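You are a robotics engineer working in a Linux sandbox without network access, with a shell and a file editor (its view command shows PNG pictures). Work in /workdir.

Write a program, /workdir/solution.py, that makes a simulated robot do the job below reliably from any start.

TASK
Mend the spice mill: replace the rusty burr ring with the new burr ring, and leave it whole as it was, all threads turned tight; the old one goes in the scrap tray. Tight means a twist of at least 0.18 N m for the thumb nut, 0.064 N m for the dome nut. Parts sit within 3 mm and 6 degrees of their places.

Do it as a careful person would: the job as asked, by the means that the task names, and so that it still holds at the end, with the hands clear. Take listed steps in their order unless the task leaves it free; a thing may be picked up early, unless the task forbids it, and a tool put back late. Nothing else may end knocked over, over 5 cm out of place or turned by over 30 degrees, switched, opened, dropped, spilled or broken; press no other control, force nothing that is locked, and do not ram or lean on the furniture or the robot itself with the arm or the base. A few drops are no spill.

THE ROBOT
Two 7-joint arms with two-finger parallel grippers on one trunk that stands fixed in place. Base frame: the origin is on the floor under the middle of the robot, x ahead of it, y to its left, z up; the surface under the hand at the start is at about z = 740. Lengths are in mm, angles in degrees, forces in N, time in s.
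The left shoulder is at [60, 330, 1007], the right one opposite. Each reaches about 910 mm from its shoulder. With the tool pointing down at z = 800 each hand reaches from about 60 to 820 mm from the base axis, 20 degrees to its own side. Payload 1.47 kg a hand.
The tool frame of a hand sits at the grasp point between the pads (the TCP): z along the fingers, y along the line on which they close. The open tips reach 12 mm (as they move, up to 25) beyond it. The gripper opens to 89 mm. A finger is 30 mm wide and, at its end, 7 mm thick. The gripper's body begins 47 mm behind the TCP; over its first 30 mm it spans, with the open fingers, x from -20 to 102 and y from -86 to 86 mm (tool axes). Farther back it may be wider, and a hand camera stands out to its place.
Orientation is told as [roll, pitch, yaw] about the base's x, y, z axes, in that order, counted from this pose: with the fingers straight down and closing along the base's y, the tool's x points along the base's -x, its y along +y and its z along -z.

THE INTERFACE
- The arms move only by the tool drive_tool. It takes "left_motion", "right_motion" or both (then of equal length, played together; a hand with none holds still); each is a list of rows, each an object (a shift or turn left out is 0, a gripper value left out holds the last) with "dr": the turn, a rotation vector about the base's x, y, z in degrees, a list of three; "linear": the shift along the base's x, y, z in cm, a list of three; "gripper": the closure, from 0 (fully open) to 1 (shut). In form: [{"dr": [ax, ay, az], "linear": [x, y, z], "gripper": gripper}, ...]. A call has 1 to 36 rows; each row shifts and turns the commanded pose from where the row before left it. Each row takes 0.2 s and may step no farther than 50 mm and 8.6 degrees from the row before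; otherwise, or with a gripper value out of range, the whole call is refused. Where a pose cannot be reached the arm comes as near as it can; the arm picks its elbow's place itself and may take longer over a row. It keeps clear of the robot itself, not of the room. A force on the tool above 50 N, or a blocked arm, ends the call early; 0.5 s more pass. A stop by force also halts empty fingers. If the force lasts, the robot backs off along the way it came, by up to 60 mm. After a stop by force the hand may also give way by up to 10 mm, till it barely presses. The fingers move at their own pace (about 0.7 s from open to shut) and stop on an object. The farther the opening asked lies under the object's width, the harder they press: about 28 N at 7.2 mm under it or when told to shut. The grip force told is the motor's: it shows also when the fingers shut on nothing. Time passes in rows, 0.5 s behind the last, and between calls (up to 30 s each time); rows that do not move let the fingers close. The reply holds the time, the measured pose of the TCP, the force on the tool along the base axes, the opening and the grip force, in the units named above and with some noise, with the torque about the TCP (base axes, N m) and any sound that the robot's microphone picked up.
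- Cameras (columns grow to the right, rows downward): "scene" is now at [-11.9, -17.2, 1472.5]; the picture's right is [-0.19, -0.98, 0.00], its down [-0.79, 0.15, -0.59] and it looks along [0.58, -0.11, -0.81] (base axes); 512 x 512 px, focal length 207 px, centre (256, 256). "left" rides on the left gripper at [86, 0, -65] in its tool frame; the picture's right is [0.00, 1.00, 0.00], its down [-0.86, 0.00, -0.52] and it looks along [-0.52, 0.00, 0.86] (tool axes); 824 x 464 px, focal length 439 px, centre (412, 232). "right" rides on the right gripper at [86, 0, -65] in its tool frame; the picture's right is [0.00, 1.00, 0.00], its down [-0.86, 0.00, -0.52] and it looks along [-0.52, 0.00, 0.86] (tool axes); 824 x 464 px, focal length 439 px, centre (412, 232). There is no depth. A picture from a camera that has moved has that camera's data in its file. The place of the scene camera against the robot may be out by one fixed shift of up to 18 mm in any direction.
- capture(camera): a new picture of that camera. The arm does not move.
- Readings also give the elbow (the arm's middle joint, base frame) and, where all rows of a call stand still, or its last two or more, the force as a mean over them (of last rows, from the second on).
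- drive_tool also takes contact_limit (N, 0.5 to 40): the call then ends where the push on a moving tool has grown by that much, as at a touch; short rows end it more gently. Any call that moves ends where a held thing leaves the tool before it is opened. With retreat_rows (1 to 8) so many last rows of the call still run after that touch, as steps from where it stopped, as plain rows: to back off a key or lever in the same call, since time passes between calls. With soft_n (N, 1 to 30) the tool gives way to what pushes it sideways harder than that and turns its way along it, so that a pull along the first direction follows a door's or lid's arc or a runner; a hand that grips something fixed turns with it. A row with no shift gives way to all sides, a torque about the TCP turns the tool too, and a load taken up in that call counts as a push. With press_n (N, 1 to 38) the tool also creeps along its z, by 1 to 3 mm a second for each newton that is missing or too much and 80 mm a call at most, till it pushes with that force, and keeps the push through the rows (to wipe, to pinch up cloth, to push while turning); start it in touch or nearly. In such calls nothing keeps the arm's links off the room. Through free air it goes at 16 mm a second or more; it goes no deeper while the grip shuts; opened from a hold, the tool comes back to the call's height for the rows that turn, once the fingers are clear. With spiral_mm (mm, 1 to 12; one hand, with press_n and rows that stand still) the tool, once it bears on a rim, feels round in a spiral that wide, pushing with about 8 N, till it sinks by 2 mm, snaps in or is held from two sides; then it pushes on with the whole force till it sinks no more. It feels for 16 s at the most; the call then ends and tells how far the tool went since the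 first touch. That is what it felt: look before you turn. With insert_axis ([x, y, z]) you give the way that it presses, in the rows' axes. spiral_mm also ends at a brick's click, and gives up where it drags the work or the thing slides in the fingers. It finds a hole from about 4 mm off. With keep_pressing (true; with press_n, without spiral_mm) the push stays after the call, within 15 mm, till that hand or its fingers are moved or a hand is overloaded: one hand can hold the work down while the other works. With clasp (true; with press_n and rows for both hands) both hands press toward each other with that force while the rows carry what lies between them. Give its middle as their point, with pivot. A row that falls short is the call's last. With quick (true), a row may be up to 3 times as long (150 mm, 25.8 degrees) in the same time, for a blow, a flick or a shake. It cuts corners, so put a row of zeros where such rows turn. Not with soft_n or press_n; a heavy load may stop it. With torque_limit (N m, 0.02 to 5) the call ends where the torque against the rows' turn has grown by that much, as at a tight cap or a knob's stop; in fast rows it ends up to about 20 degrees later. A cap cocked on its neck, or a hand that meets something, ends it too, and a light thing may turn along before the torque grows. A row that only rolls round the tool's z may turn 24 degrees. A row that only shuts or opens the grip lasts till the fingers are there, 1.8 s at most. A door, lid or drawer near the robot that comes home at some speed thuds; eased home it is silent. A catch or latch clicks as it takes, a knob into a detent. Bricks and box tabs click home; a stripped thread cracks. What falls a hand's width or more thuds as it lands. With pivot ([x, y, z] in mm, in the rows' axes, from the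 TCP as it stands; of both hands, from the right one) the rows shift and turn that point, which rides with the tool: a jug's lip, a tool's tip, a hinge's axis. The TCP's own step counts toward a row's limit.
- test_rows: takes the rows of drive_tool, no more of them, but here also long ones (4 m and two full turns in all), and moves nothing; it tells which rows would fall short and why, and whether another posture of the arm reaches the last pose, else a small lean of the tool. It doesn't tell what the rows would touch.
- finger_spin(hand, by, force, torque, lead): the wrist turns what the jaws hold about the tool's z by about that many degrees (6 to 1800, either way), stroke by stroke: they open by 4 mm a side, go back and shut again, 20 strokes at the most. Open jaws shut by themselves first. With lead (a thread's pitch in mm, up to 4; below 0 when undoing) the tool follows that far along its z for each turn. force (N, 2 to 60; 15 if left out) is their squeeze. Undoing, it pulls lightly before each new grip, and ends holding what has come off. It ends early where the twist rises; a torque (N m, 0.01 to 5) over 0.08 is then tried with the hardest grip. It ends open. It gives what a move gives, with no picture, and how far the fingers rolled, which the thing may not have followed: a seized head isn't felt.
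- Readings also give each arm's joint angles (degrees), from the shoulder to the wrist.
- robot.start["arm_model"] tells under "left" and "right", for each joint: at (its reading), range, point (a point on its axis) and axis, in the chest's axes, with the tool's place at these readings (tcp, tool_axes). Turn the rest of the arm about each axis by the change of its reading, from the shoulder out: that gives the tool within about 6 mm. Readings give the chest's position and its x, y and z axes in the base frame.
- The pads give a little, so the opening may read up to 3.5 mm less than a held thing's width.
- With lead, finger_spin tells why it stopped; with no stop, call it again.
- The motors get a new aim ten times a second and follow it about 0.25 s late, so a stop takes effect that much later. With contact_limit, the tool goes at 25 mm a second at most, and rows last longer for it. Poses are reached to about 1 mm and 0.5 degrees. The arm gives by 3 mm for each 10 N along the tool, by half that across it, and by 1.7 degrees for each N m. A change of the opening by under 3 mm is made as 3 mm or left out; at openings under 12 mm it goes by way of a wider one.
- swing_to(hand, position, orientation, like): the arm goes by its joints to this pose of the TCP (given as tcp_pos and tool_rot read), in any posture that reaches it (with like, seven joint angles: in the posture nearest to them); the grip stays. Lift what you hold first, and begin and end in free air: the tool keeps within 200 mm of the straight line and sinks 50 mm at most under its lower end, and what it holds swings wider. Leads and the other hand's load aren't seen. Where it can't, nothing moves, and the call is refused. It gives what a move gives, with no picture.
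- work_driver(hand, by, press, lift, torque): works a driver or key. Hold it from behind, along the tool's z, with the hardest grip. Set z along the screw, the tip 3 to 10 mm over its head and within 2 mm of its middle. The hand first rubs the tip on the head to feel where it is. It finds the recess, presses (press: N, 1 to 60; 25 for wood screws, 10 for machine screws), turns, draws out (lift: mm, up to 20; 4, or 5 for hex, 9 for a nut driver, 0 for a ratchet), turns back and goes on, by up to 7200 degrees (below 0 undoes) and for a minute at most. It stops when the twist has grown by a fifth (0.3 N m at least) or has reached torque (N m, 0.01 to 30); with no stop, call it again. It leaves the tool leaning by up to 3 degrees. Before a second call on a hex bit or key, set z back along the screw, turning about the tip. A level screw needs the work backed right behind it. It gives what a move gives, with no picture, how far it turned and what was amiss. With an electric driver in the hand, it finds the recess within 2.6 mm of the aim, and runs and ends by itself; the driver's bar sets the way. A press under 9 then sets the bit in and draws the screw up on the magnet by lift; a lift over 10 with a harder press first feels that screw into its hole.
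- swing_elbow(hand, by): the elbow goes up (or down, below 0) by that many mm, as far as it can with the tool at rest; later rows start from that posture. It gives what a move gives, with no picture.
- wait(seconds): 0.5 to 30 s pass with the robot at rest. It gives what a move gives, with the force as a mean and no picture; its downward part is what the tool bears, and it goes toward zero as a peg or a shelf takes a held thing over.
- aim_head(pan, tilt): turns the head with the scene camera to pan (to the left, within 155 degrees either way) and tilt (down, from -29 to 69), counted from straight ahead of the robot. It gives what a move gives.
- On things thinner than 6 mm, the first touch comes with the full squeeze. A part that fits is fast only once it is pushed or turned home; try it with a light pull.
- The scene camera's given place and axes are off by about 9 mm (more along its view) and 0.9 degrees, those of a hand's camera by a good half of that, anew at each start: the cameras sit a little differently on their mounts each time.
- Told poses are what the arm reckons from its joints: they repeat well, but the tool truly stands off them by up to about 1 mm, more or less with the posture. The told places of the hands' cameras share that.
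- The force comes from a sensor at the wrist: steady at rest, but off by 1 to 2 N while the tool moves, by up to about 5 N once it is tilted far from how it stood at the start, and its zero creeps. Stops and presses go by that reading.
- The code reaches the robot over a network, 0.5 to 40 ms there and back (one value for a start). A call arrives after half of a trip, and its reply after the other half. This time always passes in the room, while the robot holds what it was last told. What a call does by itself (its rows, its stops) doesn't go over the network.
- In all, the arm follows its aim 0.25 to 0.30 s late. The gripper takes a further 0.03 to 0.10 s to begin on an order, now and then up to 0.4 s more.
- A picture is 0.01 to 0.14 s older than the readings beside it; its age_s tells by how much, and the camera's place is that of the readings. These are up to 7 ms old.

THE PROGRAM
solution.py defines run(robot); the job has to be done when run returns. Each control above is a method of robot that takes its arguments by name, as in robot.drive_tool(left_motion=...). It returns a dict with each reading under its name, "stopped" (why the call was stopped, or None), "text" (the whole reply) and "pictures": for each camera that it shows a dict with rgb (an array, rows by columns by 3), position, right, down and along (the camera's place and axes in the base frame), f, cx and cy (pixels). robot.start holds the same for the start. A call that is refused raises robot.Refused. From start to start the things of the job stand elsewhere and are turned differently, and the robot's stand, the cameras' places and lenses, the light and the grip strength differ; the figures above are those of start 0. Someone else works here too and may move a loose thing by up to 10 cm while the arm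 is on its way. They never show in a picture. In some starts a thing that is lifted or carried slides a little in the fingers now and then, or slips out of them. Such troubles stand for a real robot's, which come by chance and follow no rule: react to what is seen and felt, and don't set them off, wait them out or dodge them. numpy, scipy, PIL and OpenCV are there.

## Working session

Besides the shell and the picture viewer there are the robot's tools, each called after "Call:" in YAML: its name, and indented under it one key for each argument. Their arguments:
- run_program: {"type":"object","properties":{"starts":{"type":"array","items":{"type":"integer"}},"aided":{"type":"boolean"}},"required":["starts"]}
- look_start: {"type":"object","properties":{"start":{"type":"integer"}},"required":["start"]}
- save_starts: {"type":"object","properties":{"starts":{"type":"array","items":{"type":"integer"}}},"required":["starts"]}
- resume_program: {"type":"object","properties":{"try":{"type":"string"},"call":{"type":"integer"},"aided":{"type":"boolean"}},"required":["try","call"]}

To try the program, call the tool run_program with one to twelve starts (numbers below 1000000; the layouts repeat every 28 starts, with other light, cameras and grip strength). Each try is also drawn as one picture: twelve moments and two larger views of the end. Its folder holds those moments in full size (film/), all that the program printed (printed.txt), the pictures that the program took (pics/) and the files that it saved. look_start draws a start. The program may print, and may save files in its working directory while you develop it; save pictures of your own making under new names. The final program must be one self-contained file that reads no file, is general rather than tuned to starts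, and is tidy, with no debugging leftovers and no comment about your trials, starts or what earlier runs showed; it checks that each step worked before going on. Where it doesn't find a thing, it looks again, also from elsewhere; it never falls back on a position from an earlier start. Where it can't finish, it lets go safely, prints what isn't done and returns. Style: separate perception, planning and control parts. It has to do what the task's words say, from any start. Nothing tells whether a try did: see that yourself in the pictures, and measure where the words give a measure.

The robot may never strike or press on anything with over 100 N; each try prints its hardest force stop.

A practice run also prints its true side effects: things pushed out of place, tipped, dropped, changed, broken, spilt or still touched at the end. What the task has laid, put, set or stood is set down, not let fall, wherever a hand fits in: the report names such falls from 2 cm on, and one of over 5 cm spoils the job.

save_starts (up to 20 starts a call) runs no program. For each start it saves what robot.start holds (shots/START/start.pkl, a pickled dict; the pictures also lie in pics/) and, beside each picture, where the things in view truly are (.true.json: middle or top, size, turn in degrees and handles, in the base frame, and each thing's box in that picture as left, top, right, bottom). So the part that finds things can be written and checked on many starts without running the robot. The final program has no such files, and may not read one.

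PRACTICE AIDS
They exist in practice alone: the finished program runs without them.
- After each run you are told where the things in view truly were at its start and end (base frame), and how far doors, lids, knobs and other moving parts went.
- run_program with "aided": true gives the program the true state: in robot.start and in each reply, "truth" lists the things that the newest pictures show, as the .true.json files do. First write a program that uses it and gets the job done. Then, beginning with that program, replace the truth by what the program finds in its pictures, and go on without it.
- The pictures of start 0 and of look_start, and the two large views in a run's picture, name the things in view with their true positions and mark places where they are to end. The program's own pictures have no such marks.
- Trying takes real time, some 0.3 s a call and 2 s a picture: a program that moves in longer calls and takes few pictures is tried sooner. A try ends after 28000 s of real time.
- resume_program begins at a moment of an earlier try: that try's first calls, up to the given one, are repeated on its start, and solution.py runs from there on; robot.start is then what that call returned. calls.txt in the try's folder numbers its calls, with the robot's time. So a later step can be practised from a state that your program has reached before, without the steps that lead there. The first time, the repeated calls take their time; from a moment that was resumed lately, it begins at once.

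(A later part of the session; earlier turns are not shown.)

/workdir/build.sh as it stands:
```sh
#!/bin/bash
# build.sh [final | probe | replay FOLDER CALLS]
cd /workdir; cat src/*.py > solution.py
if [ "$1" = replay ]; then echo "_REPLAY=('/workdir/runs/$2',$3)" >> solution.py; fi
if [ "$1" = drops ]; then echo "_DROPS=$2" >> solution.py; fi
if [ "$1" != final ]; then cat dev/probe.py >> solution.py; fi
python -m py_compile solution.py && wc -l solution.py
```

```bash
cd /workdir && cat src/g_job.py
```

```text
# ======================================================================================
# The job
# ======================================================================================

class Job:
    """The steps of the repair. Each picks up from the present state, so that it can be tried again."""

    def __init__(self, robot):
        rig = Rig(robot)
        self.hands = [Hand(rig, 'left'), Hand(rig, 'right')]
        self.scene = Scene(self.hands)
        self.planner = Planner(self.scene)
        self.worker = self.holder = self.last_looker = None
        self.crank_yaw = 0.0

    def steps(self):
        scene = self.scene
        off = [scene.dome_nut, scene.crank, *scene.thumb_nuts, scene.hopper, scene.old_ring]
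        on = [scene.new_ring, *reversed(off[:-1])]
        return ([('look over the mill and the table', self.survey)]
                + [(f'take off the {part.name}', functools.partial(self.take_off, part)) for part in off]
                + [(f'put on the {part.name}', functools.partial(self.put_on, part)) for part in on]
                + [('clear the hands', self.clear_hands)])

    def run(self):
        steps = self.steps()
        for number, (name, step) in enumerate(steps):
            if not self.attempt(name, step, 7):
                self.attempt('let go safely', self.let_go, 2)
                print('Not done:', '; '.join(name for name, _ in steps[number:]))
                return
        print('The mill is mended, and the rusty ring is in the scrap tray.')

    def attempt(self, name, step, tries):
        for _ in range(tries):
            try:
                for hand in self.free_hands():
                    hand.loosen()
                step()
                return True
            except (Trouble, self.hands[0].rig.robot.Refused) as trouble:
                print(f'Trying to {name}: {trouble}.')
        return False

    # ---- moving about

    def travel(self, hand, goal, gap=None):
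        if hand.flipped:
            hand.swing_home()
        hand.follow(self.planner.route(hand, goal, hand.gap if gap is None else gap), gap)

    def send_home(self, hand):
        if not hand.at(hand.arm.home, 10):
            self.travel(hand, hand.arm.home)

    def employ(self, hand):
        """Makes room for a hand, and sees to it that its camera is calibrated."""
        for other in self.hands:
            if other is not hand and other is not self.holder:
                self.send_home(other)
        if not hand.camera.calibrated:
            self.calibrate(hand)
        return hand

    def free_hands(self):
        return [hand for hand in self.hands if hand is not self.holder]

    # ---- looking

    def survey(self):
        hand, scene = self.hands[0], self.scene
        for each in reversed(self.hands):
            each.set_gap(FULL_GAP)
            each.swing_home()
        scene.assume_whole_mill(shift(600, 0, TABLE_HEIGHT + BOX_HEIGHT))
        views = [self.find_mill(hand)]
        scene.map_table([])
        round_views = self.calibrate(hand)
        if not scene.find_crank(round_views):
            raise Trouble('the crank was not seen')
        self.crank_yaw = yaw_of(scene.crank.pose) - yaw_of(scene.mill.pose)
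        scene.learn_colours(round_views)
        centre = scene.mill.pose[:3, 3]
        views += round_views + self.look_round(hand, centre - [170, 0, BOX_HEIGHT], (260, 100))
        scene.map_table(views)
        for thing in (scene.tray, scene.new_ring):
            if not scene.find(thing, views, centre, 300):
                views += self.search_for(hand, thing, centre)
        scene.map_table(views)

    def find_mill(self, hand):
        """Looks down from high above till the mill is in view."""
        for x, y in ((470, 70), (470, -120), (470, 260), (330, 70), (600, 70)):
            hand.go(hand.arm.within_reach(hand.arm.facing([x, y, 1120], 50)), slack=10)
            hand.ease()
            view = hand.look()
            if self.scene.find_mill(view, [x + 130, y]):
                return view
        raise Trouble('the mill was not seen')

    def calibrate(self, hand):
        views = []
        for tool in self.planner.views_round_mill(hand):
            self.travel(hand, tool, FULL_GAP)
            views.append(hand.look())
        if not self.scene.calibrate(views):
            self.regain_mill(hand)
            raise Trouble('the mill was not where it had been seen')
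        self.last_looker = hand
        return views

    def look_round(self, hand, place, rolls, height=250):
        views = []
        for tool in self.planner.lookouts(hand, place, rolls, height):
            self.travel(hand, tool, None if hand.load else FULL_GAP)
            views.append(hand.look())
        return views

    def search_for(self, hand, thing, centre):
        """Looks for a loose thing from more and more sides of a place, then from close by; returns the views."""
        scene, views, shunned = self.scene, [], []
        for offset in ((0, 0), (-150, 0), (150, 0), (0, 120), (0, -90)):
            thing.lost = True
            views += self.look_round(hand, np.array([*(centre[:2] + offset), scene.table.height]), (100, 220))
            while views and len(shunned) < 4 and scene.find(thing, views[-4:], centre, 300, shunned, 0.12):
                place = apply(thing.pose, thing.mark)
                close = self.look_round(hand, place, (90, 180, 270), 110)
                if close and scene.find(thing, close, place, 0):
                    return views + close
                thing.lost = True
                shunned.append(place)
        thing.put(pose(centre))
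        thing.lost, thing.fallen = True, thing is not scene.tray
        raise Trouble(f'the {thing.name} was not found')

    def recover(self, part):
        """Finds a part that has fallen or was moved, and stands it upright."""
        for _ in range(7):
            if part.lost:
                if self.holder:
                    self.back_off_crank(self.holder)
                self.search_for(self.employ(self.hands[0]), part, part.centre)
                self.scene.judge_fall(part)
            if not part.fallen:
                return
            if part.carrier is None:
                self.pick_up(part, self.planner.grip_to_turn_over(part))
            self.park(part.carrier, part)
            part.lost = True
        raise Trouble(f'the {part.name} could not be stood upright')

    def regain_mill(self, hand):
        hand.go(hand.arm.within_reach(raised(hand.aim, 1120 - hand.aim[2, 3])), slack=10)
        self.find_mill(hand)

    def check_mill(self, hand):
        """Looks at the mill from where the hand is, and from another side if that fails."""
        scene, start = self.scene, hand.aim.copy()
        view = hand.look()
        if not scene.refit_mill(view):
            self.travel(hand, hand.arm.within_reach(self.planner.views_round_mill(hand)[1] @ shift(z=-60)))
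            if not scene.refit_mill(hand.look()):
                self.regain_mill(hand)
                raise Trouble('the mill was not where it had been seen')
            self.travel(hand, start)
        self.last_looker = hand
        return view

    # ---- holding the crank, so that the spindle stands still

    def steady_crank(self):
        """Has one hand hold the crank's knob, once the other has seen where that is."""
        if not self.holder:
            self.worker, holder = self.planner.crank_hands()
            hand = self.employ(self.worker)
            self.travel(hand, self.planner.views_round_mill(hand)[3], FULL_GAP)
            if not self.scene.find_crank([self.check_mill(hand)]):
                raise Trouble('the crank was not seen')
            self.send_home(hand)
            self.hold_crank(holder)

    def hold_crank(self, hand):
        tool = cheapest(self.planner.holds(hand), 'hold the crank').tool
        self.travel(hand, tool @ shift(z=-70), 50)
        if hand.feel_to(tool, 5, 0) > 4 or not hand.close_on([24], 6):
            self.back_off_crank(hand)
            raise Trouble('the knob of the crank was not between the fingers')
        self.holder = hand

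    def back_off_crank(self, hand):
        hand.set_gap(50)
        hand.go(hand.aim @ shift(z=-70), 20, slack=5)
        self.holder = None
        self.send_home(hand)

    # ---- taking parts off

    def take_off(self, part):
        self.recover(part)
        if part.mounted:
            self.free(part)
        if part.carrier is None:
            self.pick_up(part, self.grip_on_table(part, self.free_hands()))
        if part is self.scene.old_ring:
            self.scrap(part.carrier, part)
        else:
            self.park(part.carrier, part)

    def free(self, part):
        """Takes a part off the mill and lifts it clear."""
        scene, planner = self.scene, self.planner
        if part is scene.dome_nut:
            self.steady_crank()
        if isinstance(part, Nut):
            hand = self.employ(self.worker if part is scene.dome_nut else planner.thumb_nut_hand(part))
            height = self.height_of(part)
            start = self.close_on_mill(hand, part, lambda: planner.stroke_end(hand, part, -1, height))
            Strokes(hand, part, start, 1, np.clip(part.turns - height, 0, part.turns)).undo()
        else:
            _, hand, grip = planner.grip_on_mill(part, self.free_hands())
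            self.close_on_mill(self.employ(hand), part, lambda: upright_grip(part.pose, grip))
            if self.holder:
                self.back_off_crank(self.holder)
            hand.take(part)
        if not hand.lift(part.rise - self.height_of(part), 20):
            hand.feel_to(raised(hand.aim, -self.height_of(part)), 5, 20)
            hand.release(part.pose, part.base)
            raise Trouble(f'the {part.name} caught on the mill')

    @staticmethod
    def height_of(part):
        return part.pose[2, 3] - part.seat[2, 3]

    def close_on_mill(self, hand, part, grip_pose):
        """Looks at the mill from over a mounted part, then grips the part; returns the tool's pose."""
        self.travel(hand, raised(grip_pose(), HOVER), part.opening)
        self.check_mill(hand)
        tool = hand.arm.within_reach(grip_pose(), 4)
        hand.go(hand.arm.within_reach(raised(tool, HOVER - 10)))
        hand.tare()
        if hand.feel_to(tool, 5, 6) > 2.5 or not hand.close_on(part.widths):
            hand.set_gap(part.opening)
            raise Trouble(f'the {part.name} was not between the fingers')
        return tool

    def set_down(self, hand, tool, carrier=None):
        """Lowers the held part till it stands, and lets go; keeps hold if it doesn't land where it should."""
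        part = hand.load
        hand.go(hand.arm.within_reach(raised(tool, HOVER - 15)))
        short = hand.feel_to(raised(tool, -8), 3, 16)
        if not 1 < short < 15:
            hand.go(hand.arm.within_reach(raised(tool, HOVER)), 15, slack=3)
            return False
        hand.release(tool @ part.local, carrier)
        hand.go(hand.arm.within_reach(raised(tool, HOVER)), 15, slack=3)
        return True

    def park(self, hand, part):
        shunned = []
        for _ in range(3):
            spot = self.planner.parking(hand, part, inverse(part.local), self.planner.reserved(part), shunned)
            tool = cheapest([spot], f'put the {part.name} down').tool
            place = tool @ part.local
            self.travel(hand, raised(tool, HOVER))
            self.scene.refit_held(part, hand.look())
            if self.set_down(hand, place @ inverse(part.local)):
                return
            shunned.append(place[:3, 3])
        raise Trouble(f'the {part.name} found no footing on the table')

    def scrap(self, hand, ring):
        scene, tray = self.scene, self.scene.tray
        if tray.lost:
            self.search_for(hand, tray, tray.centre)
        tool = cheapest(self.planner.tray_spots(hand, inverse(ring.local)), 'reach the tray').tool
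        place = inverse(tray.pose) @ tool @ ring.local
        self.travel(hand, raised(tool, HOVER + 15))
        view = hand.look()
        scene.refit_held(ring, view)
        if not scene.refit(tray, view):
            tray.lost = True
            raise Trouble('the tray was not where it had been seen')
        if not self.set_down(hand, tray.pose @ place @ inverse(ring.local)):
            raise Trouble('the ring found no footing in the tray')

    # ---- putting parts on

    def grip_on_table(self, part, hands, onward=False):
        """Chooses a grip on a loose part; one that none of its grips can get at is dealt with as if it had fallen."""
        try:
            return self.planner.grip_on_table(part, hands, onward)
        except Trouble:
            part.fallen = True
            raise

    def pick_up(self, part, choice):
        """Takes a loose part up with a chosen hand and grip, after a look at whether it is still there."""
        _, hand, grip = choice
        self.travel(self.employ(hand), raised(part.pose @ grip, HOVER), part.opening)
        if not self.scene.refit(part, hand.look()):
            part.lost = True
            raise Trouble(f'the {part.name} was not where it had been seen')
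        tool = part.pose @ grip
        hand.go(hand.arm.within_reach(raised(tool, HOVER - 10)))
        if hand.feel_to(tool, 5, 6) > 2.5 or not hand.close_on(part.widths):
            hand.set_gap(part.opening)
            part.lost = part.fallen = True
            raise Trouble(f'the {part.name} was not between the fingers')
        hand.take(part)
        hand.go(hand.arm.within_reach(raised(tool, HOVER / 2)), 8, slack=3)

    def put_on(self, part):
        scene = self.scene
        self.recover(part)
        if part is scene.dome_nut and part.carrier is None:
            self.steady_crank()
        if part.mounted:
            self.free(part)
        for _ in range(3):
            if part.carrier is None:
                self.fetch(part)
            if part.well_held:
                break
            self.lay_aside(part.carrier, part)
        else:
            raise Trouble(f'found no good grip on the {part.name}')
        hand = part.carrier
        self.insert(hand, part)
        if isinstance(part, Nut):
            self.screw_down(hand, part)
        else:
            if part is scene.crank:
                self.bring_crank_round(hand)
            hand.release(upright(part.seat[:3, 3], yaw_of(part.pose)), part.base)
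        hand.go(hand.arm.within_reach(raised(hand.aim, HOVER)), 15, slack=3)
        self.check_seat(hand, part)

    def fetch(self, part):
        """Takes a part up with a hand that has seen, with nothing in it, where the part is to go."""
        scene, planner = self.scene, self.planner
        if part in (scene.dome_nut, scene.crank):
            hands = [self.worker]
        else:
            hands = [planner.thumb_nut_hand(part)] if isinstance(part, Nut) else self.hands
        choice = self.grip_on_table(part, hands, onward=True)
        hand = self.employ(choice.hand)
        if part in (scene.new_ring, scene.crank) or (part is scene.hopper and hand is not self.last_looker):
            above = pose(apply(scene.mill.pose, [0, 0, 128])) @ attitude(yaw_of(scene.mill.pose) + 180)
            self.travel(hand, above, 50)
            if not scene.refit_spindle(self.check_mill(hand)):
                raise Trouble('the spindle was not seen standing in the mill')
        self.pick_up(part, choice)

    def lay_aside(self, hand, part):
        """Puts a part down for a better grip; for the ring there is room on the mill's box."""
        if part is not self.scene.new_ring:
            return self.park(hand, part)
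        mill, tool = self.scene.mill, self.planner.ledge(hand, inverse(part.local))
        place = inverse(mill.pose) @ tool @ part.local
        self.travel(hand, raised(tool, HOVER))
        self.scene.refit_held(part, self.check_mill(hand))
        if not self.set_down(hand, mill.pose @ place @ inverse(part.local)):
            raise Trouble('the ring found no footing on the box')

    def seat_pose(self, hand, part):
        """The tool's pose with the held part where it is to be brought: on its seat, or where its thread begins."""
        scene, grip = self.scene, inverse(part.local)
        if isinstance(part, Nut):
            start = self.planner.stroke_end(hand, part, 1)
            frame = raised(part.seat, part.turns)
            return frame @ turn('z', yaw_of(start) - yaw_of(frame @ grip)) @ grip
        if part is scene.crank:
            wanted = yaw_of(scene.mill.pose) + self.crank_yaw
            return min(alike(part.seat, 60), key=lambda frame: abs(wrap(yaw_of(frame) - wanted))) @ grip
        return cheapest((Choice(self.planner.effort(hand, frame @ grip, part.rise)
                                + 0.3 * (part is scene.hopper and angle_between(frame, part.seat) > 90), hand, frame @ grip)
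                         for frame in alike(part.seat, part.period)), f'bring the {part.name} to the mill').tool

    def insert(self, hand, part):
        """Lowers the held part onto the mill, feeling for its way where it sticks."""
        scene = self.scene
        rise = part.rise - (part.turns if isinstance(part, Nut) else 0)
        self.travel(hand, raised(self.seat_pose(hand, part), rise))
        view = hand.look()
        scene.refit_held(part, view)
        if not part.well_held:
            raise Trouble(f'the {part.name} has slid in the fingers')
        if not scene.refit_mill(view):
            self.check_mill(hand)
        if part.base is scene.spindle:
            scene.refit_spindle(view)
        tool = self.seat_pose(hand, part)
        offset = (scene.spindle.pose - scene.mill.pose)[:3, 3] * (part is scene.new_ring)
        hand.go(hand.arm.within_reach(pose(offset) @ raised(tool, rise), 4), 10)
        hand.tare()
        if not self.sink(hand, part, tool):
            hand.lift(rise - (hand.pose - tool)[2, 3], 20)
            raise Trouble(f'the {part.name} did not go onto its seat')

    def sink(self, hand, part, tool):
        def left():
            return (hand.pose - tool)[2, 3]

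        hand.feel_to(raised(tool, -4), 3, part.depth + 8)
        for width in (3, 4, 5):
            if left() < 2.5:
                break
            hand.spiral(width)
            if part is self.scene.crank and 2.5 <= left() < 9:
                self.feel_for_hexagon(hand, left)
        return left() < 2.5

    def feel_for_hexagon(self, hand, left):
        """Swings the crank to and fro on the spindle's hexagon, bearing on it lightly, till it drops."""
        axis = pose(self.scene.crank.pose[:3, 3])
        for angle in (6, -12, 18, -24, 30, -36):
            goal = axis @ turn('z', angle) @ inverse(axis) @ hand.aim
            hand.drive(hand.rows(hand.aim, goal, 1) + [STILL], press_n=3, insert_axis=[0, 0, -1])
            if left() < 2.5:
                return

    def bring_crank_round(self, hand):
        """Turns the crank and the spindle back to where the crank pointed, and hands the knob to the other hand."""
        scene = self.scene
        axis = pose(scene.crank.pose[:3, 3])
        angle = wrap(yaw_of(scene.mill.pose) + self.crank_yaw - yaw_of(scene.crank.pose))
        if abs(angle) > 4:
            hand.circle(axis, angle, 3)
        self.hold_crank(scene.other_hand(hand))

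    def screw_down(self, hand, nut):
        """Starts the nut on its thread as it is held, then takes it by its middle and turns it home."""
        hand.load = None
        nut.put(raised(nut.seat, nut.turns / 2), nut.base)
        hand.circle(nut.seat, -60, 7)
        start = hand.arm.within_reach(self.planner.stroke_end(hand, nut, 1, nut.turns), 4)
        strokes = Strokes(hand, nut, start, -1, nut.turns)
        twist = strokes.do_up()
        hand.set_gap(nut.opening)
        if strokes.turns < nut.turns - 1.2:
            raise Trouble(f'the {nut.name} jammed after {strokes.turns:.1f} turns')
        nut.put(nut.seat, nut.base)
        print(f'The {nut.name} is tight at {twist:.2f} N m after {strokes.turns:.1f} turns.')

    def check_seat(self, hand, part):
        view = self.check_mill(hand)
        seen = self.scene.see_on_seat(part, view)
        if seen.support > 0.4 and seen.pose[2, 3] - part.seat[2, 3] > 2.8:
            part.put(seen.pose, part.base)
            raise Trouble(f'the {part.name} stands too high')
        if part is self.scene.new_ring:
            self.scene.refit_spindle(view)

    # ---- the end

    def clear_hands(self):
        for hand in self.free_hands():
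            self.send_home(hand)
        if self.holder:
            self.back_off_crank(self.holder)

    def let_go(self):
        for hand in self.hands:
            if hand.load:
                self.park(hand, hand.load)
        if self.scene.table:
            self.clear_hands()


def upright_grip(frame, grip):
    """The tool's pose for a grip on a part, leaving aside any sag of the part."""
    return pose((frame @ grip)[:3, 3]) @ turn('z', yaw_of(frame)) @ pose(rotation=grip[:3, :3])


def run(robot):
    Job(robot).run()
```

```bash
cd /workdir && cat dev/probe.py; cat dev/ll dev/f.sh; cat dev/l.py; cat dev/t16.py; cat dev/rp.py; cat dev/t12.py; ls runs
```

```text
# ---------------- development probe (not part of the final program)
import pickle as _pk, time as _tm, os as _os, traceback as _tb, builtins as _bi, sys as _sys
np.set_printoptions(suppress=True,precision=1,linewidth=220)
_REPLAY=globals().get('_REPLAY')      # (folder, calls)
_DROPS=globals().get('_DROPS')
class _Stop(BaseException): pass
class _Proxy:
    def __init__(s,robot,log):
        s._r=robot; s.n=0; s.log=log; s.rec=open('rec.pkl','wb'); s.Refused=robot.Refused; s.src=None; s.truth=[]; s.t=0
        s.start=robot.start
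        if _REPLAY:
            s.src=open(_REPLAY[0]+'/rec.pkl','rb'); s.start=s._unpack(_pk.load(s.src)[2])
        s._save('start',{},s.start)
    def _unpack(s,r):
        if isinstance(r,dict) and r.get('pictures'):
            r=dict(r); r['pictures']={k:{**p,'rgb':cv2.imdecode(p['rgb'],1)} for k,p in r['pictures'].items()}
        return r
    def _save(s,name,k,r):
        if isinstance(r,dict):
            r=dict(r)
            r['pictures']={c:{**p,'rgb':cv2.imencode('.png',np.asarray(p['rgb']))[1]} for c,p in (r.get('pictures') or {}).items()}
        _pk.dump((name,k,r),s.rec); s.rec.flush()
    def __getattr__(s,name):
        def f(**k):
            if s.src and s.n<_REPLAY[1]:
                try: n0,k0,r=_pk.load(s.src)
                except EOFError: raise _Stop('end of record')
                if n0!=name or [len(v) for v in k0.values() if isinstance(v,list)]!=[len(v) for v in k.values() if isinstance(v,list)]: raise _Stop('replay differs at call %d: %s / %s'%(s.n+1,n0,name))
                r=s._unpack(r)
            else:
                try: r=getattr(s._r,name)(**k)
                except s.Refused as e: r=str(e)
            s.n+=1; s._save(name,k,r)
            if s.n>(1700 if _DROPS else 1300) or s.t>(5500 if _DROPS else 3800): raise _Stop('cap')
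            if isinstance(r,str): s.log('   %d %s REFUSED %s'%(s.n,name,r)); raise s.Refused(r)
            s.t=r.get('time',s.t)
            if r.get('truth'): s.truth=r['truth']
            if name=='capture': s.log('   %d capture %s'%(s.n,k['camera'])); return r
            h=k.get('hand') or ('left' if 'left_motion' in k else 'right')
            ex=[l for l in r['text'].split('\n') if l and not l.startswith(('left_','right_','chest','head','time','left joints','right joints','stops so far'))]
            opt={a:b for a,b in k.items() if a in('contact_limit','torque_limit','press_n','spiral_mm')}
            s.log('   %d %s %s n%d %s t%.0f p%s r%s F%s Tz%.2f g%.1f j3=%.0f %s'%(s.n,name[:5],h[0],len(k.get(h+'_motion',[])),opt or '',s.t,r[h+'_tcp_pos'],r[h+'_tool_rot'],r[h+'_contact_force'],r[h+'_torque'][2],r[h+'_finger_gap'],r[h+'_joint angles'][2],' '.join(ex)[:170]))
            return r
        return f
def _show(x):
    if isinstance(x,Sighting): return 'seen(%s yaw %.1f tilt %.1f sup %.2f/%d)'%(x.pose[:3,3],yaw_of(x.pose),tilt_of(x.pose),x.support,x.points) if x.pose is not None else 'seen(None)'
    if isinstance(x,Choice): return 'choice(%.1f %s %s)'%(x.cost,x.hand.side,_show(x.tool))
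    if isinstance(x,np.ndarray) and x.shape==(4,4): return '%s yaw %.0f tilt %.0f'%(x[:3,3],yaw_of(x),min(tilt_of(x),180-tilt_of(x)))
    if isinstance(x,Thing): return x.name
    if isinstance(x,Hand): return x.side
    if isinstance(x,(bool,int,str,np.bool_)): return str(x)
    if isinstance(x,float): return '%.2f'%x
    return '.'
def run(robot):
    f=open('log.txt','w')
    def log(*a): _bi.print(*a,file=f,flush=True)
    px=_Proxy(robot,log); G=globals()
    def both(*a): log('PRINT',*a); _bi.print('[%d]'%px.n,*a)
    G['print']=both
    def wrapf(owner,name,enter):
        fn=owner[name] if isinstance(owner,dict) else getattr(owner,name)
        def w(*a,**k):
            if enter:
                log('==',name,*[_show(x) for x in a[1:]]); return fn(*a,**k)
            t=_tm.time(); r=fn(*a,**k); things=[x for x in a if isinstance(x,Thing)]; tr=''
            if things and things[0].local is not None:
                c=apply(things[0].pose,things[0].shape.middle); key={'spice mill':'mill box'}.get(things[0].name,things[0].name)
                ts=[q for q in px.truth if key in q['name'] and 'centre' in q]
                if ts: q=min(ts,key=lambda q:np.linalg.norm(q['centre']-c)); tr='ERR %s truth yaw %s tilt %s'%(c-q['centre'],q['yaw'],q['tilt'])
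            log('  *',name,*[_show(x) for x in things],'->',_show(r),tr,'%.1fs'%(_tm.time()-t)); return r
        if isinstance(owner,dict): owner[name]=w
        else: setattr(owner,name,w)
    for n in ('fit_among','calibrate','cheapest'):
        if n!='cheapest': wrapf(G,n,False)
    for n,v in list(vars(Job).items()):
        if callable(v) and not isinstance(v,staticmethod) and n not in('__init__','steps','run','attempt','free_hands','seat_pose','employ','travel'): wrapf(Job,n,True)
    for n in ('find','see_fallen','refit','refit_held','refit_spindle','see_on_seat','find_crank'): wrapf(Scene,n,False)
    for n in ('grip_to_turn_over',): wrapf(Planner,n,False)
    if _DROPS:
        rng=np.random.default_rng(int(np.asarray(px.start['pictures']['left']['rgb']).sum())); plain=Hand.drive; dropped=collections.Counter()
        def drive(self,rows,**o):
            part=self.load
            if part and len(rows)>=3 and 'press_n' not in o and not part.fallen and not dropped[id(part)]:
                hit=np.flatnonzero(rng.random(min(len(rows),34))<_DROPS*(0.5 if part.name=='hopper' else 1))
                if len(hit):
                    k=int(hit[0]); dropped[id(part)]+=1; g=self.gap
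                    rows=[dict(r) for r in rows[:k+2]]; rows[k].update(grip_row(g+8))
                    plain(self,rows+[STILL],**o); both('TEST DROP',part.name,part.centre)
                    return plain(self,[grip_row(max(g-9,0))])
            return plain(self,rows,**o)
        Hand.drive=drive
    job=G['_JOB']=Job(px)
    try: job.run()
    except _Stop as e: both('STOP',e)
    except Exception: both(_tb.format_exc()[-900:])
    both('t=%.0f'%px.t)
#!/bin/bash
# ll run first last [every]
python /workdir/dev/l.py $1 $2 $3 | sed 's/drive l //; s/drive r /R /; s/stopped in row/row/; s/(left hand)//; s/(right hand)//; s/ j3=[-0-9]*//; s/the commanded pose.*//' | awk -v e=${4:-1} '(NR-1)%e==0 || /^==|PRINT|\*/' | cut -c1-${W:-135}
#!/bin/bash
# f.sh run first last : only sightings, choices and prints
python /workdir/dev/l.py $1 $2 $3 -s | grep -E "see_fallen|refit |PRINT|pick_up|find_crank|set_down|refit_held|see_on_seat|== free" | grep -v "refit_held.*ERR \[-\?[01]\.\?[0-9]* -\?[01]\.\?[0-9]* -\?[01]\.\?[0-9]*\]" | sed 's/Trying to//; s/see_fallen [a-z ]* -> seen/SF/; s/ ERR.* ty/ ty/' | cut -c1-${W:-130}
import sys,re
# l.py log [first last] [-s]: compact log; -s only steps and fits
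a=[x for x in sys.argv[1:] if x!='-s']; short='-s' in sys.argv
f=a[0] if a[0].endswith('.txt') else '/workdir/runs/%s/log.txt'%a[0]
lo=int(a[1]) if len(a)>1 else 0; hi=int(a[2]) if len(a)>2 else 10**9; n=0
for l in open(f):
    m=re.match(r'   (\d+) ',l)
    if m: n=int(m[1])
    if not lo<=n<=hi or (short and m): continue
    l=re.sub(r'stops so far: \d+','',l.rstrip())
    l=re.sub(r"(stopped: )?the force on the tool changed by as much.*",'TOUCH',l); l=re.sub(r"(stopped: )?the torque grew by the amount.*",'TORQUE',l)
    l=l.replace("'contact_limit'",'cl').replace("'torque_limit'",'tl').replace('truth yaw','ty')
    l=re.sub(r'\s+',' ',l).replace('[ ','[').replace(' ]',']').replace(', ',' ').replace('. ',' ').replace('.]',']').replace('.0 ',' ').replace('.0]',']')
    print((str(n) if short else '')+l[:200])
# t16.py RUN part far,far close,close,close : offline search for a fallen part on recorded left views
from rp import *
def place_all(sc,V,n,skip):
    T={}
    for v in V:
        if v.n>n: break
        new={}
        for t in v.truth:
            if 'centre' in t: new.setdefault(t['name'],[]).append(t)
        for k,x in new.items():
            if k!='thumb nut' or len(x)==2: T[k]=x
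    def put(p,t):
        f=upright([0,0,0],t['yaw']-180); f[:3,3]=np.array(t['centre'])-apply(f,p.shape.middle)
        p.put(f,p.base if distance(f,p.seat)<4 else None)
    for p,k in ((sc.dome_nut,'dome nut'),(sc.crank,'crank handle'),(sc.hopper,'hopper'),(sc.old_ring,'rusty burr ring'),(sc.new_ring,'new burr ring')):
        if k in T: put(p,T[k][0])
    ts=sorted(T['thumb nut'],key=lambda t:min(np.linalg.norm(np.array(t['centre'])-apply(p.seat,p.shape.middle)) for p in sc.thumb_nuts))
    a=min(sc.thumb_nuts,key=lambda p:np.linalg.norm(np.array(ts[0]['centre'])-p.seat[:3,3])); b=[p for p in sc.thumb_nuts if p is not a][0]
    put(a,ts[0]); put(b,ts[1])
    if skip=='thumb': return b,ts[1]
    k={'crank':'crank handle','dome':'dome nut','hopper':'hopper','old':'rusty burr ring','new':'new burr ring'}[skip]
    return {'crank':sc.crank,'dome':sc.dome_nut,'hopper':sc.hopper,'old':sc.old_ring,'new':sc.new_ring}[skip],T[k][0]
if __name__=='__main__':
    run,name=sys.argv[1:3]; groups=[[int(x) for x in a.split(',')] for a in sys.argv[3:]]
    job=surveyed(run); sc=job.scene; sc.learn_colours(job.V[1:6]); V=views_of(run,max(groups[-1]),job.hands[0])
    part,t=place_all(sc,V,max(groups[-1]),name); centre=part.centre+[40,-30,0]; print(run,'truth',t['centre'],t['yaw'],t['tilt'])
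    for k,g in enumerate(groups):
        if k: centre=np.array(t["centre"])+[3,-4,0.]
        part.lost=part.fallen=True; vs=[v for v in V if v.n in g]; t0=time.time()
        s=sc.see_fallen(part,vs,centre,0 if k else 300,sc.rivals(part))
        if s.pose is None: print(g,'none'); continue
        part.put(s.pose); centre=apply(s.pose,part.mark)
        print(g,'sup %.2f/%d'%(s.support,s.points),'err',part.centre-t['centre'],'yaw %.0f tilt %.0f'%(yaw_of(s.pose),tilt_of(s.pose)),'%.0fs'%(time.time()-t0))
    sc.judge_fall(part)
    if part.fallen:
        t0=time.time(); c=job.planner.grip_to_turn_over(part); tool=part.pose@c.tool
        print('grip',round(c.cost,1),c.hand.side,tool[:3,3],'yaw %.0f lean %.0f'%(yaw_of(tool),180-tilt_of(tool)),'-> tilt %.0f'%tilt_of(job.planner.most_upright(c.tool)),'%.0fs'%(time.time()-t0))
# replays recorded replies offline: job=replay(run) stops after the survey
import sys,pickle,cv2,glob,time,numpy as np
sys.path.insert(0,'/workdir/dev')
from rec import calls
G={}
exec(''.join(open(f).read() for f in sorted(glob.glob('/workdir/src/*.py'))),G); globals().update(G)
np.set_printoptions(suppress=True,precision=1,linewidth=220)
class End(BaseException): pass
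class Fake:
    class Refused(Exception): pass
    def __init__(s,run): s.it=calls(run); s.start=s.un(next(s.it)[3]); s.n=0; s.pics=[]
    def un(s,r):
        r=dict(r); r['pictures']={k:{**p,'rgb':cv2.imdecode(p['rgb'],1)} for k,p in (r.get('pictures') or {}).items()}; return r
    def __getattr__(s,name):
        def f(**k):
            n,n0,k0,r=next(s.it); s.n=n
            if n0!=name: raise End('differs at %d'%n)
            if isinstance(r,str): raise s.Refused(r)
            return s.un(r)
        return f
def views_of(run,last,hand):
    out=[]; st={}
    for n,name,k,r in calls(run):
        if n>last: break
        if isinstance(r,str): continue
        if name=='capture' and k['camera']==hand.side:
            p=r['pictures'][hand.side]; p={**p,'rgb':cv2.imdecode(p['rgb'],1)}
            v=View(p,hand.camera,np.array(st[hand.side+'_tcp_pos']),st[hand.side+'_finger_gap']); v.rgb=p['rgb']; v.n=n; v.truth=r.get('truth') or []; out.append(v)
        else: st.update(r)
    return out
def surveyed(run):
    """The scene after the survey, from the recorded pictures."""
    last=0
    for l in open('/workdir/runs/%s/log.txt'%run):
        if l.startswith('== take_off'): break
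        if l.startswith('   '): last=int(l.split()[0])
    fk=Fake(run); job=Job(fk); sc=job.scene; h=job.hands[0]; V=views_of(run,last,h)
    import os; cf='/workdir/dev/cache/%s.pkl'%run; os.makedirs('/workdir/dev/cache',exist_ok=True)
    sc.assume_whole_mill(shift(600,0,822))
    if os.path.exists(cf):
        h.camera.error,m,c,t,r=pickle.load(open(cf,'rb')); h.camera.calibrated=True; sc.mill.put(m); sc.crank.put(c,sc.spindle); sc.tray.put(t); sc.new_ring.put(r)
    else:
        assert sc.find_mill(V[0],[600,70]); sc.map_table([])
        assert sc.calibrate(V[1:6]); sc.find_crank(V[1:6]); sc.map_table(V); c=sc.mill.pose[:3,3]
        for t in (sc.tray,sc.new_ring): assert sc.find(t,V,c,300)
        pickle.dump((h.camera.error,sc.mill.pose,sc.crank.pose,sc.tray.pose,sc.new_ring.pose),open(cf,'wb'))
    sc.map_table(V); job.V=V
    for x in job.hands: x.rig.readings.update({x.side+'_tcp_pos':x.arm.home[:3,3],x.side+'_tool_rot':Rotation.from_matrix((x.arm.home@turn('y',180))[:3,:3]).as_euler('xyz',degrees=True)}); x.aim=x.pose
    return job
def mont(ims,c):
    while len(ims)%c: ims.append(np.zeros_like(ims[0]))
    cv2.imwrite('/workdir/dev/v.png',np.vstack([np.hstack(ims[i:i+c]) for i in range(0,len(ims),c)]))
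from off import *
import json,types
g=lib('a','b','c','d','e','f'); globals().update(g)
class FH:
    def __init__(s,st,side): s.side=side; s.arm=Arm(st,side); s.camera=Camera(); s.pose=s.aim=s.arm.home; s.load=None; s.shape=hand_shape(89)
def allthings(i):
    out={}
    for f in glob.glob(f'/workdir/shots/{i}/pics/*.true.json'):
        tj=json.load(open(f)); tj=tj['things'] if isinstance(tj,dict) else tj
        for t in tj:
            if 'centre' in t: out[t['name']]=t
    return out
ims=[]
for i in [int(a) for a in sys.argv[1:]] or range(28):
    st=pickle.load(open(f'/workdir/shots/{i}/start.pkl','rb')); T=allthings(i); t0=time.time()
    hs=[FH(st,'left'),FH(st,'right')]; hs[0].camera.calibrated=True
    sc=Scene(hs); pl=Planner(sc); m=np.array([*T['hopper']['centre'][:2],822.])
    sc.assume_whole_mill(pose(m)); sc.crank.put(sc.crank.seat@turn('y',-2.6),sc.spindle)
    sc.tray.put(upright([*T['scrap tray']['centre'][:2],740],T['scrap tray']['yaw']))
    n=T['new burr ring']; sc.new_ring.put(upright([*n['centre'][:2],740],n['yaw']))
    sc.map_table([]); tb=sc.table; rel=tb.cells-m
    foot=-182
    tb.bare=(rel[...,0]>-262)&(rel[...,0]<300)&(rel[...,1]>foot+8)&(rel[...,1]<153)&(tb.distance_from(tb.tops(sc.things())>740)>8)
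    tb.room=tb.distance_from(~tb.bare); tb.strangeness=tb.distance_from(tb.bare|(tb.distance_from(tb.tops(sc.things())>740)<24))
    tb.inland=tb.distance_from(~((rel[...,0]>-262)&(rel[...,0]<450)&(rel[...,1]>foot-25)&(rel[...,1]<153)))
    out=[f'{i} m{m[:2]} r{n["centre"][:2]-m[:2]}']
    try:
        w,h=pl.crank_hands(); w.camera.calibrated=True; hold=cheapest(pl.holds(h),''); h.pose=hold.tool; out.append(f'W{w.side[0]} hold{hold.cost:.1f}')
        for part in sc.parts[:5]:
            if part is sc.dome_nut: hand=w; tool=pl.stroke_end(w,part,1)
            elif isinstance(part,Nut): hand=pl.thumb_nut_hand(part); tool=hand.arm.within_reach(pl.stroke_end(hand,part,1))
            else:
                h.pose=h.arm.home; c,hand,grip=pl.grip_on_mill(part,[w] if part is sc.crank else hs); tool=part.pose@grip
            hand.camera.calibrated=True
            hand.pose=hand.aim=tool; part.put(part.pose,hand); hand.load=part; hand.pose=hand.aim=raised(tool,part.rise)
            goal=cheapest([pl.parking(hand,part,inverse(part.local),pl.reserved(part))],'park '+part.name).tool; r=pl.route(hand,raised(goal,HOVER),part.girth)
            P=goal@part.local; c=pl.grip_cost(hand,pl.obstacles_for(hand,part),part,P,inverse(part.local))
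            out.append(f'{part.name[:2]} {hand.side[0]} {(apply(P,part.shape.middle)-m)[:2].round()} y{yaw_of(goal):.0f} c{c:.1f}')
            part.put(P); hand.load=None; hand.pose=hand.aim=hand.arm.home
        c,hand,grip=pl.grip_on_mill(sc.old_ring,hs); tool=sc.old_ring.pose@grip; ts=cheapest(pl.tray_spots(hand,grip),'tray')
        out.append(f'old {hand.side[0]} y{yaw_of(tool):.0f} c{c:.1f} tray y{yaw_of(ts.tool):.0f}'); sc.old_ring.put(ts.tool@inverse(grip))
        c,hand,grip=pl.grip_on_table(sc.new_ring,hs,True); out.append(f'new {hand.side[0]} y{yaw_of(sc.new_ring.pose@grip):.0f} c{c:.1f} L{180-tilt_of(grip):.0f}')
        if tilt_of(grip)>145:
            t=pl.ledge(hand,grip); sc.new_ring.put(t@inverse(grip)); c,hand,grip=pl.grip_on_table(sc.new_ring,hs,True); out.append(f'ledge {(sc.new_ring.pose[:3,3]-m).round()} {hand.side[0]} y{yaw_of(sc.new_ring.pose@grip):.0f} c{c:.1f} L{180-tilt_of(grip):.0f}')
        sc.new_ring.put(sc.new_ring.seat,sc.mill)
        for part in sc.parts[4::-1]:
            hands=[w] if part in (sc.dome_nut,sc.crank) else [pl.thumb_nut_hand(part)] if isinstance(part,Nut) else hs
            if part is sc.dome_nut: h.pose=hold.tool
            c,hand,grip=pl.grip_on_table(part,hands,True); out.append(f'{part.name[:2]}{c:.1f}'+('' if any(grip is g for g in part.grips) else 'SPARE')); part.put(part.seat,part.base)
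    except Trouble as e: out.append('TROUBLE '+str(e))
    print(*out,'%.0fs'%(time.time()-t0),sep='|',flush=True)
    im=np.zeros(tb.bare.shape+(3,),np.uint8); im[tb.bare]=(70,110,70); tp=tb.tops(sc.things())-740; im[tp>0]=np.clip(100+tp[tp>0],0,255)[:,None]*np.array([1,.6,.4])
    ims.append(cv2.resize(im[215:65:-1,190:90:-1],None,fx=1.7,fy=1.7,interpolation=cv2.INTER_NEAREST))
mont(ims,7)
003_start0
004_start0
005_start0
006_start0
007_start0
008_start0
009_start0
010_start0
011_start0
012_start0
013_start0
014_start1
014_start16
014_start17
014_start22
014_start26
014_start4
015_start12
016_start10
016_start12
016_start13
016_start23
016_start24
016_start38
016_start41
016_start51
017_start0
017_start24
018_start3
019_start13
020_start112
020_start114
020_start115
020_start116
020_start117
020_start123
020_start127
020_start128
020_start13
020_start131
020_start134
020_start138
021_start196
021_start199
021_start200
021_start201
021_start203
021_start205
021_start207
021_start210
021_start212
021_start215
021_start218
021_start221
022_start226
022_start228
022_start230
022_start232
022_start233
022_start238
022_start239
022_start242
022_start243
022_start244
```

```bash
cd /workdir && ./build.sh final && W=170 dev/ll 022_start228 715 840 | head -150
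```

```text
2278 solution.py
 715 n1 t1471 p[565 -32 925.6] r[0.5 -60.1 -16.9] F[-2 1.9 0.2] Tz0.15 g23.5
 716 R n1 t1472 p[625.5 -31.6 920] r[-0.1 0.5 -176.6] F[-0.6 -0.3 0.1] Tz-0.03 g28.3
 717 R n4 t1473 p[625.6 -32 965] r[-0.1 0.5 -176.6] F[-0.4 0 -0.7] Tz-0.03 g28.3
== check_seat right crank
== check_mill right
 718 capture right
 * fit_among -> seen([655.7 -30.1 821.6] yaw -0.3 tilt 0 sup 0.72/170) 0.1s
 * fit_among -> seen([656.3 -31 894.4] yaw 3.7 tilt 0.8 sup 0.74/367) 0.1s
 * see_on_seat crank -> seen([656.3 -31 894.4] yaw 3.7 tilt 0.8 sup 0.74/367) ERR [1.5 0.2 -0.5] ty -176 tilt 0 0.1s
== put_on dome nut
== recover dome nut
== steady_crank
== fetch dome nut
== grip_on_table dome nut .
== pick_up dome nut choice(0.4 right [0 0 27] yaw -30 tilt 0)
 719 R n1 t1474 p[625.6 -32.1 964.9] r[-0.1 0.5 -176.6] F[-0.4 -0.2 -0.9] Tz-0.03 g34.3
 720 R n16 t1478 p[694.4 -150 964.7] r[0 0 89.7] F[-1.1 0.4 -0.5] Tz-0.03 g34.3
 721 R n4 t1480 p[694.2 -150.2 871.4] r[0 0 89.8] F[-0.6 0.1 -0.2] Tz-0.03 g34.3
 722 R n13 {cl: 10} t1483 p[694.1 -150.4 811.4] r[0 0 89.8] F[-0.6 0 -0.3] Tz-0.03 g34.3
 723 capture right
 * fit_among -> seen([694.5 -149.9 739.5] yaw -237.6 tilt 0 sup 0.75/91) 0.0s
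 * refit dome nut -> True ERR [-0.5 -0.9 -0.6] ty 61 tilt 0 0.0s
 724 R n2 t1484 p[694.1 -150.5 801.3] r[0.3 0.1 92.4] F[-0.8 0.1 -0.9] Tz-0.04 g34.3
 725 R n12 {cl: 5} t1486 p[694.1 -150.3 767] r[0.2 0.1 92.3] F[-0.4 0.1 -0.4] Tz-0.03 g34.3
 726 R n1 t1488 p[694 -150.2 766.8] r[0.2 0.1 92.4] F[-0.5 0.3 -0.5] Tz-0.03 g23.3
 727 R n4 t1489 p[694.6 -150.3 788.8] r[0.2 0.1 92.3] F[-0.6 0 -0.5] Tz-0.03 g23.3
== insert right dome nut
 728 R n9 t1492 p[693.4 -150.3 958.7] r[0.2 0.1 92.3] F[-0.5 0 -0.4] Tz-0.04 g23.3
 729 R n3 t1493 p[692 -143.5 957.9] r[0.3 0.1 104.9] F[-0.6 0.2 -0.2] Tz-0.03 g31.2 heard: thud
PRINT TEST DROP dome nut [692.4 -143.1 940.5]
 730 R n1 t1494 p[692 -143.6 957.9] r[0.3 0.1 104.9] F[-0.7 0.1 -0.3] Tz-0.04 g14.4
PRINT Trying to put on the dome nut: the dome nut slipped out of the fingers.
== put_on dome nut
== recover dome nut
== back_off_crank left
 731 n1 t1494 p[564.7 -32.8 925.6] r[0.4 -60.1 -16.9] F[-1.8 0 -0.4] Tz0.09 g50.4
 732 n5 t1496 p[506.5 -15.2 961.1] r[0.5 -60.2 -16.9] F[-1.9 -0.1 -0.3] Tz0.10 g50.4
== send_home left
 733 n7 t1498 p[506.4 -15.6 1140] r[0.4 -60.1 -16.9] F[-1.8 0 -0.4] Tz0.07 g50.4
 734 swing l n0 t1500 p[329.6 420.1 1140.3] r[-0.1 0.1 78.6] F[-1.4 0.3 -0.4] Tz0.01 g50.4
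 735 n3 t1501 p[329.9 419.7 1100.1] r[0.1 0.1 78.5] F[-1.4 0.1 -0.4] Tz0.03 g50.4
== send_home right
 736 R n6 t1503 p[689.8 -145 1099.8] r[-7.4 -0.1 105] F[-0.5 -0.1 -0.4] Tz-0.04 g14.4
 737 R n29 t1509 p[328.8 -421.8 1099.4] r[0 0 -78.3] F[-0.9 0.3 -0.4] Tz-0.03 g14.4
 738 swing r n0 t1510 p[330 -419.9 1100.4] r[0 0 -78.4] F[-0.7 -0.2 -0.3] Tz-0.03 g14.4
== search_for left dome nut .
== look_round left  .
 739 n1 t1511 p[329.8 419.7 1100] r[0.1 0.1 78.5] F[-1.4 -0.1 -0.4] Tz0.02 g88.8
 740 n20 t1516 p[685.5 -139 1096.7] r[-32 5.2 61.4] F[-2.2 -0.6 -0.6] Tz0.15 g88.8
 741 swing l n0 t1517 p[685.2 -138.6 1098.2] r[-31.7 5.4 61.4] F[-1.7 0 0] Tz0.11 g88.8
 742 n3 t1518 p[685.5 -137.2 1048.4] r[-28 4.5 62.3] F[-1.7 -0.1 -0.2] Tz0.09 g88.8
 743 n13 {cl: 10} t1521 p[687 -137.5 988.1] r[-24.9 4 62.5] F[-1.7 -0.3 0] Tz0.10 g88.8
 744 n2 {cl: 10} t1522 p[687 -138.5 987.8] r[-24.9 4.1 62.5] F[-1.7 -0.2 -0.1] Tz0.09 g88.8
 745 capture left
 746 n21 t1527 p[686.6 -139.4 988.5] r[16.5 19.2 -173.7] F[-1.7 -1 0.6] Tz0.14 g88.8
 747 n2 {cl: 10} t1528 p[686.7 -139.4 988.1] r[16.5 19.2 -173.8] F[-1.7 0 0.1] Tz0.08 g88.8
 748 capture left
 * see_fallen dome nut -> seen([670.8 -198.9 739.5] yaw 3.3 tilt 0 sup 0.78/93) ERR [21.4 55.8 190.5] ty -37 tilt 0 4.3s
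 * find dome nut -> True ERR [-0.2 0.1 -0.6] ty -37 tilt 0 4.3s
== look_round left   110
 749 n23 t1537 p[664.5 -194.5 988.5] r[-27.7 0.2 49] F[-1.4 0 -0.1] Tz0.09 g88.8
 750 n4 t1539 p[665.5 -194.1 914.7] r[-25.1 0.1 48.9] F[-1.6 -0.2 0.4] Tz0.10 g88.8
 751 n13 {cl: 10} t1542 p[665 -194.3 854.7] r[-25.1 0.1 49] F[-1.5 -0.2 0.2] Tz0.09 g88.8
 752 capture left
 753 n16 t1546 p[665.2 -194 854.7] r[-0.1 25.1 139.2] F[-1.3 -0.1 0.1] Tz0.09 g88.8
 754 capture left
 755 n16 t1549 p[665.2 -194 854.9] r[24.7 0.1 -130.7] F[-1.6 -0.3 0] Tz0.09 g88.8
 756 n2 {cl: 10} t1550 p[665.3 -194 855] r[24.7 0.1 -130.7] F[-1.8 -0.2 0.1] Tz0.10 g88.8
 757 capture left
 * see_fallen dome nut -> seen([670.8 -198.8 739.5] yaw -2.5 tilt 0 sup 0.77/220) ERR [-0.2 0.1 -0.6] ty -37 tilt 0 3.0s
 * find dome nut -> True ERR [-0.2 0.2 -0.6] ty -37 tilt 0 3.0s
== steady_crank
== send_home left
 758 n8 t1556 p[663.3 -192.1 1098.4] r[35.6 0 -130.7] F[-1.3 0 -0.1] Tz0.10 g88.8
 759 n25 t1561 p[329.8 419.7 1101] r[-0.4 0.3 78.3] F[-1.4 -0.1 -0.1] Tz0.02 g88.8
 760 swing l n0 t1562 p[329.7 419.5 1100.1] r[-0.1 -0.2 78.3] F[-1.4 -0.2 -0.2] Tz0.02 g88.8
 761 n2 {cl: 10} t1563 p[329.7 419.6 1100.4] r[-0.2 -0.2 78.3] F[-1.3 0 0] Tz0.02 g88.8
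 762 R n1 t1564 p[330 -420 1100.3] r[0 0 -78.4] F[-0.6 0 -0.1] Tz-0.03 g88.8
 763 R n20 t1569 p[653.1 -30.2 1099.6] r[-6.4 6.4 161.5] F[-0.2 0.1 -0.3] Tz-0.04 g88.8
 764 R n3 t1570 p[654.5 -30.2 1041.5] r[-2.1 2.2 161.8] F[-0.6 0.1 -0.3] Tz-0.05 g88.8
 765 R n13 {cl: 10} t1573 p[655.8 -29.6 981.5] r[0.1 -0.1 161.5] F[-0.6 0.4 -0.3] Tz-0.03 g88.8
== check_mill right
 766 capture right
 * fit_among -> seen([655.5 -30.1 821.4] yaw 0.1 tilt 0 sup 0.65/253) 0.1s
 * find_crank -> False 0.3s
PRINT Trying to put on the dome nut: the crank was not seen.
== put_on dome nut
== recover dome nut
== steady_crank
== send_home left
 767 R n2 t1574 p[655.7 -29.6 981.6] r[0 0 161.5] F[-0.4 0.4 -0.3] Tz-0.04 g88.8
 768 R n2 {cl: 10} t1575 p[655.7 -29.6 981.6] r[0.1 0 161.5] F[-0.6 0.4 -0.1] Tz-0.03 g88.8
== check_mill right
 769 capture right
 * fit_among -> seen([655.4 -30.1 821.4] yaw 0.1 tilt 0 sup 0.64/255) 0.1s
 * find_crank -> False 0.3s
PRINT Trying to put on the dome nut: the crank was not seen.
== put_on dome nut
== recover dome nut
== steady_crank
== send_home left
 770 R n2 t1577 p[655.8 -29.6 981.6] r[0.1 0 161.5] F[-0.6 0.1 -0.3] Tz-0.04 g88.8
 771 R n2 {cl: 10} t1578 p[655.7 -29.6 981.6] r[0 0 161.5] F[-0.5 0.4 -0.1] Tz-0.03 g88.8
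== check_mill right
 772 capture right
 * fit_among -> seen([655.4 -30.1 821.4] yaw 0.1 tilt 0 sup 0.65/255) 0.1s
 * find_crank -> False 0.3s
PRINT Trying to put on the dome nut: the crank was not seen.
== put_on dome nut
== recover dome nut
== steady_crank
== send_home left
 773 R n2 t1579 p[655.7 -29.6 981.6] r[0 -0.1 161.5] F[-0.5 0.3 -0.1] Tz-0.03 g88.8
 774 R n2 {cl: 10} t1580 p[655.7 -29.6 981.6] r[0 -0.1 161.5] F[-0.6 0.3 -0.3] Tz-0.03 g88.8
== check_mill right
 775 capture right
 * fit_among -> seen([655.4 -30.1 821.4] yaw 0.1 tilt 0 sup 0.65/255) 0.1s
 * find_crank -> False 0.3s
PRINT Trying to put on the dome nut: the crank was not seen.
== put_on dome nut
== recover dome nut
== steady_crank
== send_home left
 776 R n2 t1581 p[655.7 -29.6 981.6] r[0.1 0 161.5] F[-0.6 0.1 -0.3] Tz-0.03 g88.8
 777 R n2 {cl: 10} t1582 p[655.7 -29.6 981.6] r[0 -0.1 161.5] F[-0.4 0.1 -0.2] Tz-0.04 g88.8
== check_mill right
 778 capture right
 * fit_among -> seen([655.4 -30.1 821.4] yaw 0 tilt 0 sup 0.65/255) 0.1s
 * find_crank -> False 0.3s
PRINT Trying to put on the dome nut: the crank was not seen.
== put_on dome nut
== recover dome nut
== steady_crank
== send_home left
 779 R n2 t1583 p[655.7 -29.6 981.6] r[0 -0.1 161.5] F[-0.5 0.4 -0.2] Tz-0.04 g88.8
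 780 R n2 {cl: 10} t1584 p[655.7 -29.6 981.6] r[0 -0.1 161.5] F[-0.4 0.2 -0.1] Tz-0.03 g88.8
== check_mill right
 781 capture right
 * fit_among -> seen([655.5 -30.1 821.4] yaw 0 tilt 0 sup 0.64/255) 0.1s
 * find_crank -> True 0.3s
== send_home right
 782 R n5 t1586 p[653 -30.7 1100.6] r[-6.4 6.2 161.4] F[-0.7 0 -0.4] Tz-0.05 g88.8
 783 R n20 t1591 p[329.6 -420.6 1100.1] r[0.2 0 -78.7] F[-0.6 0.4 -0.4] Tz-0.03 g88.8
 784 R n2 {cl: 10} t1592 p[329.9 -420.3 1100.1] r[0.1 0 -78.3] F[-0.9 0.4 -0.1] Tz-0.03 g88.8
== hold_crank left
 785 n1 t1593 p[330 419.8 1100.1] r[0.2 -0.2 78.3] F[-1.5 0 0] Tz0.02 g49.9
 786 n18 t1597 p[504.6 -27.2 1099.6] r[-0.4 -60 -11.5] F[-1.7 0.1 0] Tz0.04 g49.9
 787 swing l n0 t1598 p[505 -27.6 1100.7] r[-0.4 -60 -11.5] F[-1.8 0 -0.1] Tz0.06 g49.9
 788 n4 t1600 p[505.1 -27.4 1017.8] r[-0.4 -60 -11.5] F[-1.8 -0.1 0.1] Tz0.08 g49.9
 789 n13 {cl: 10} t1603 p[505.3 -27.9 957.9] r[-0.4 -60 -11.5] F[-1.9 -0.1 -0.1] Tz0.07 g49.9
```

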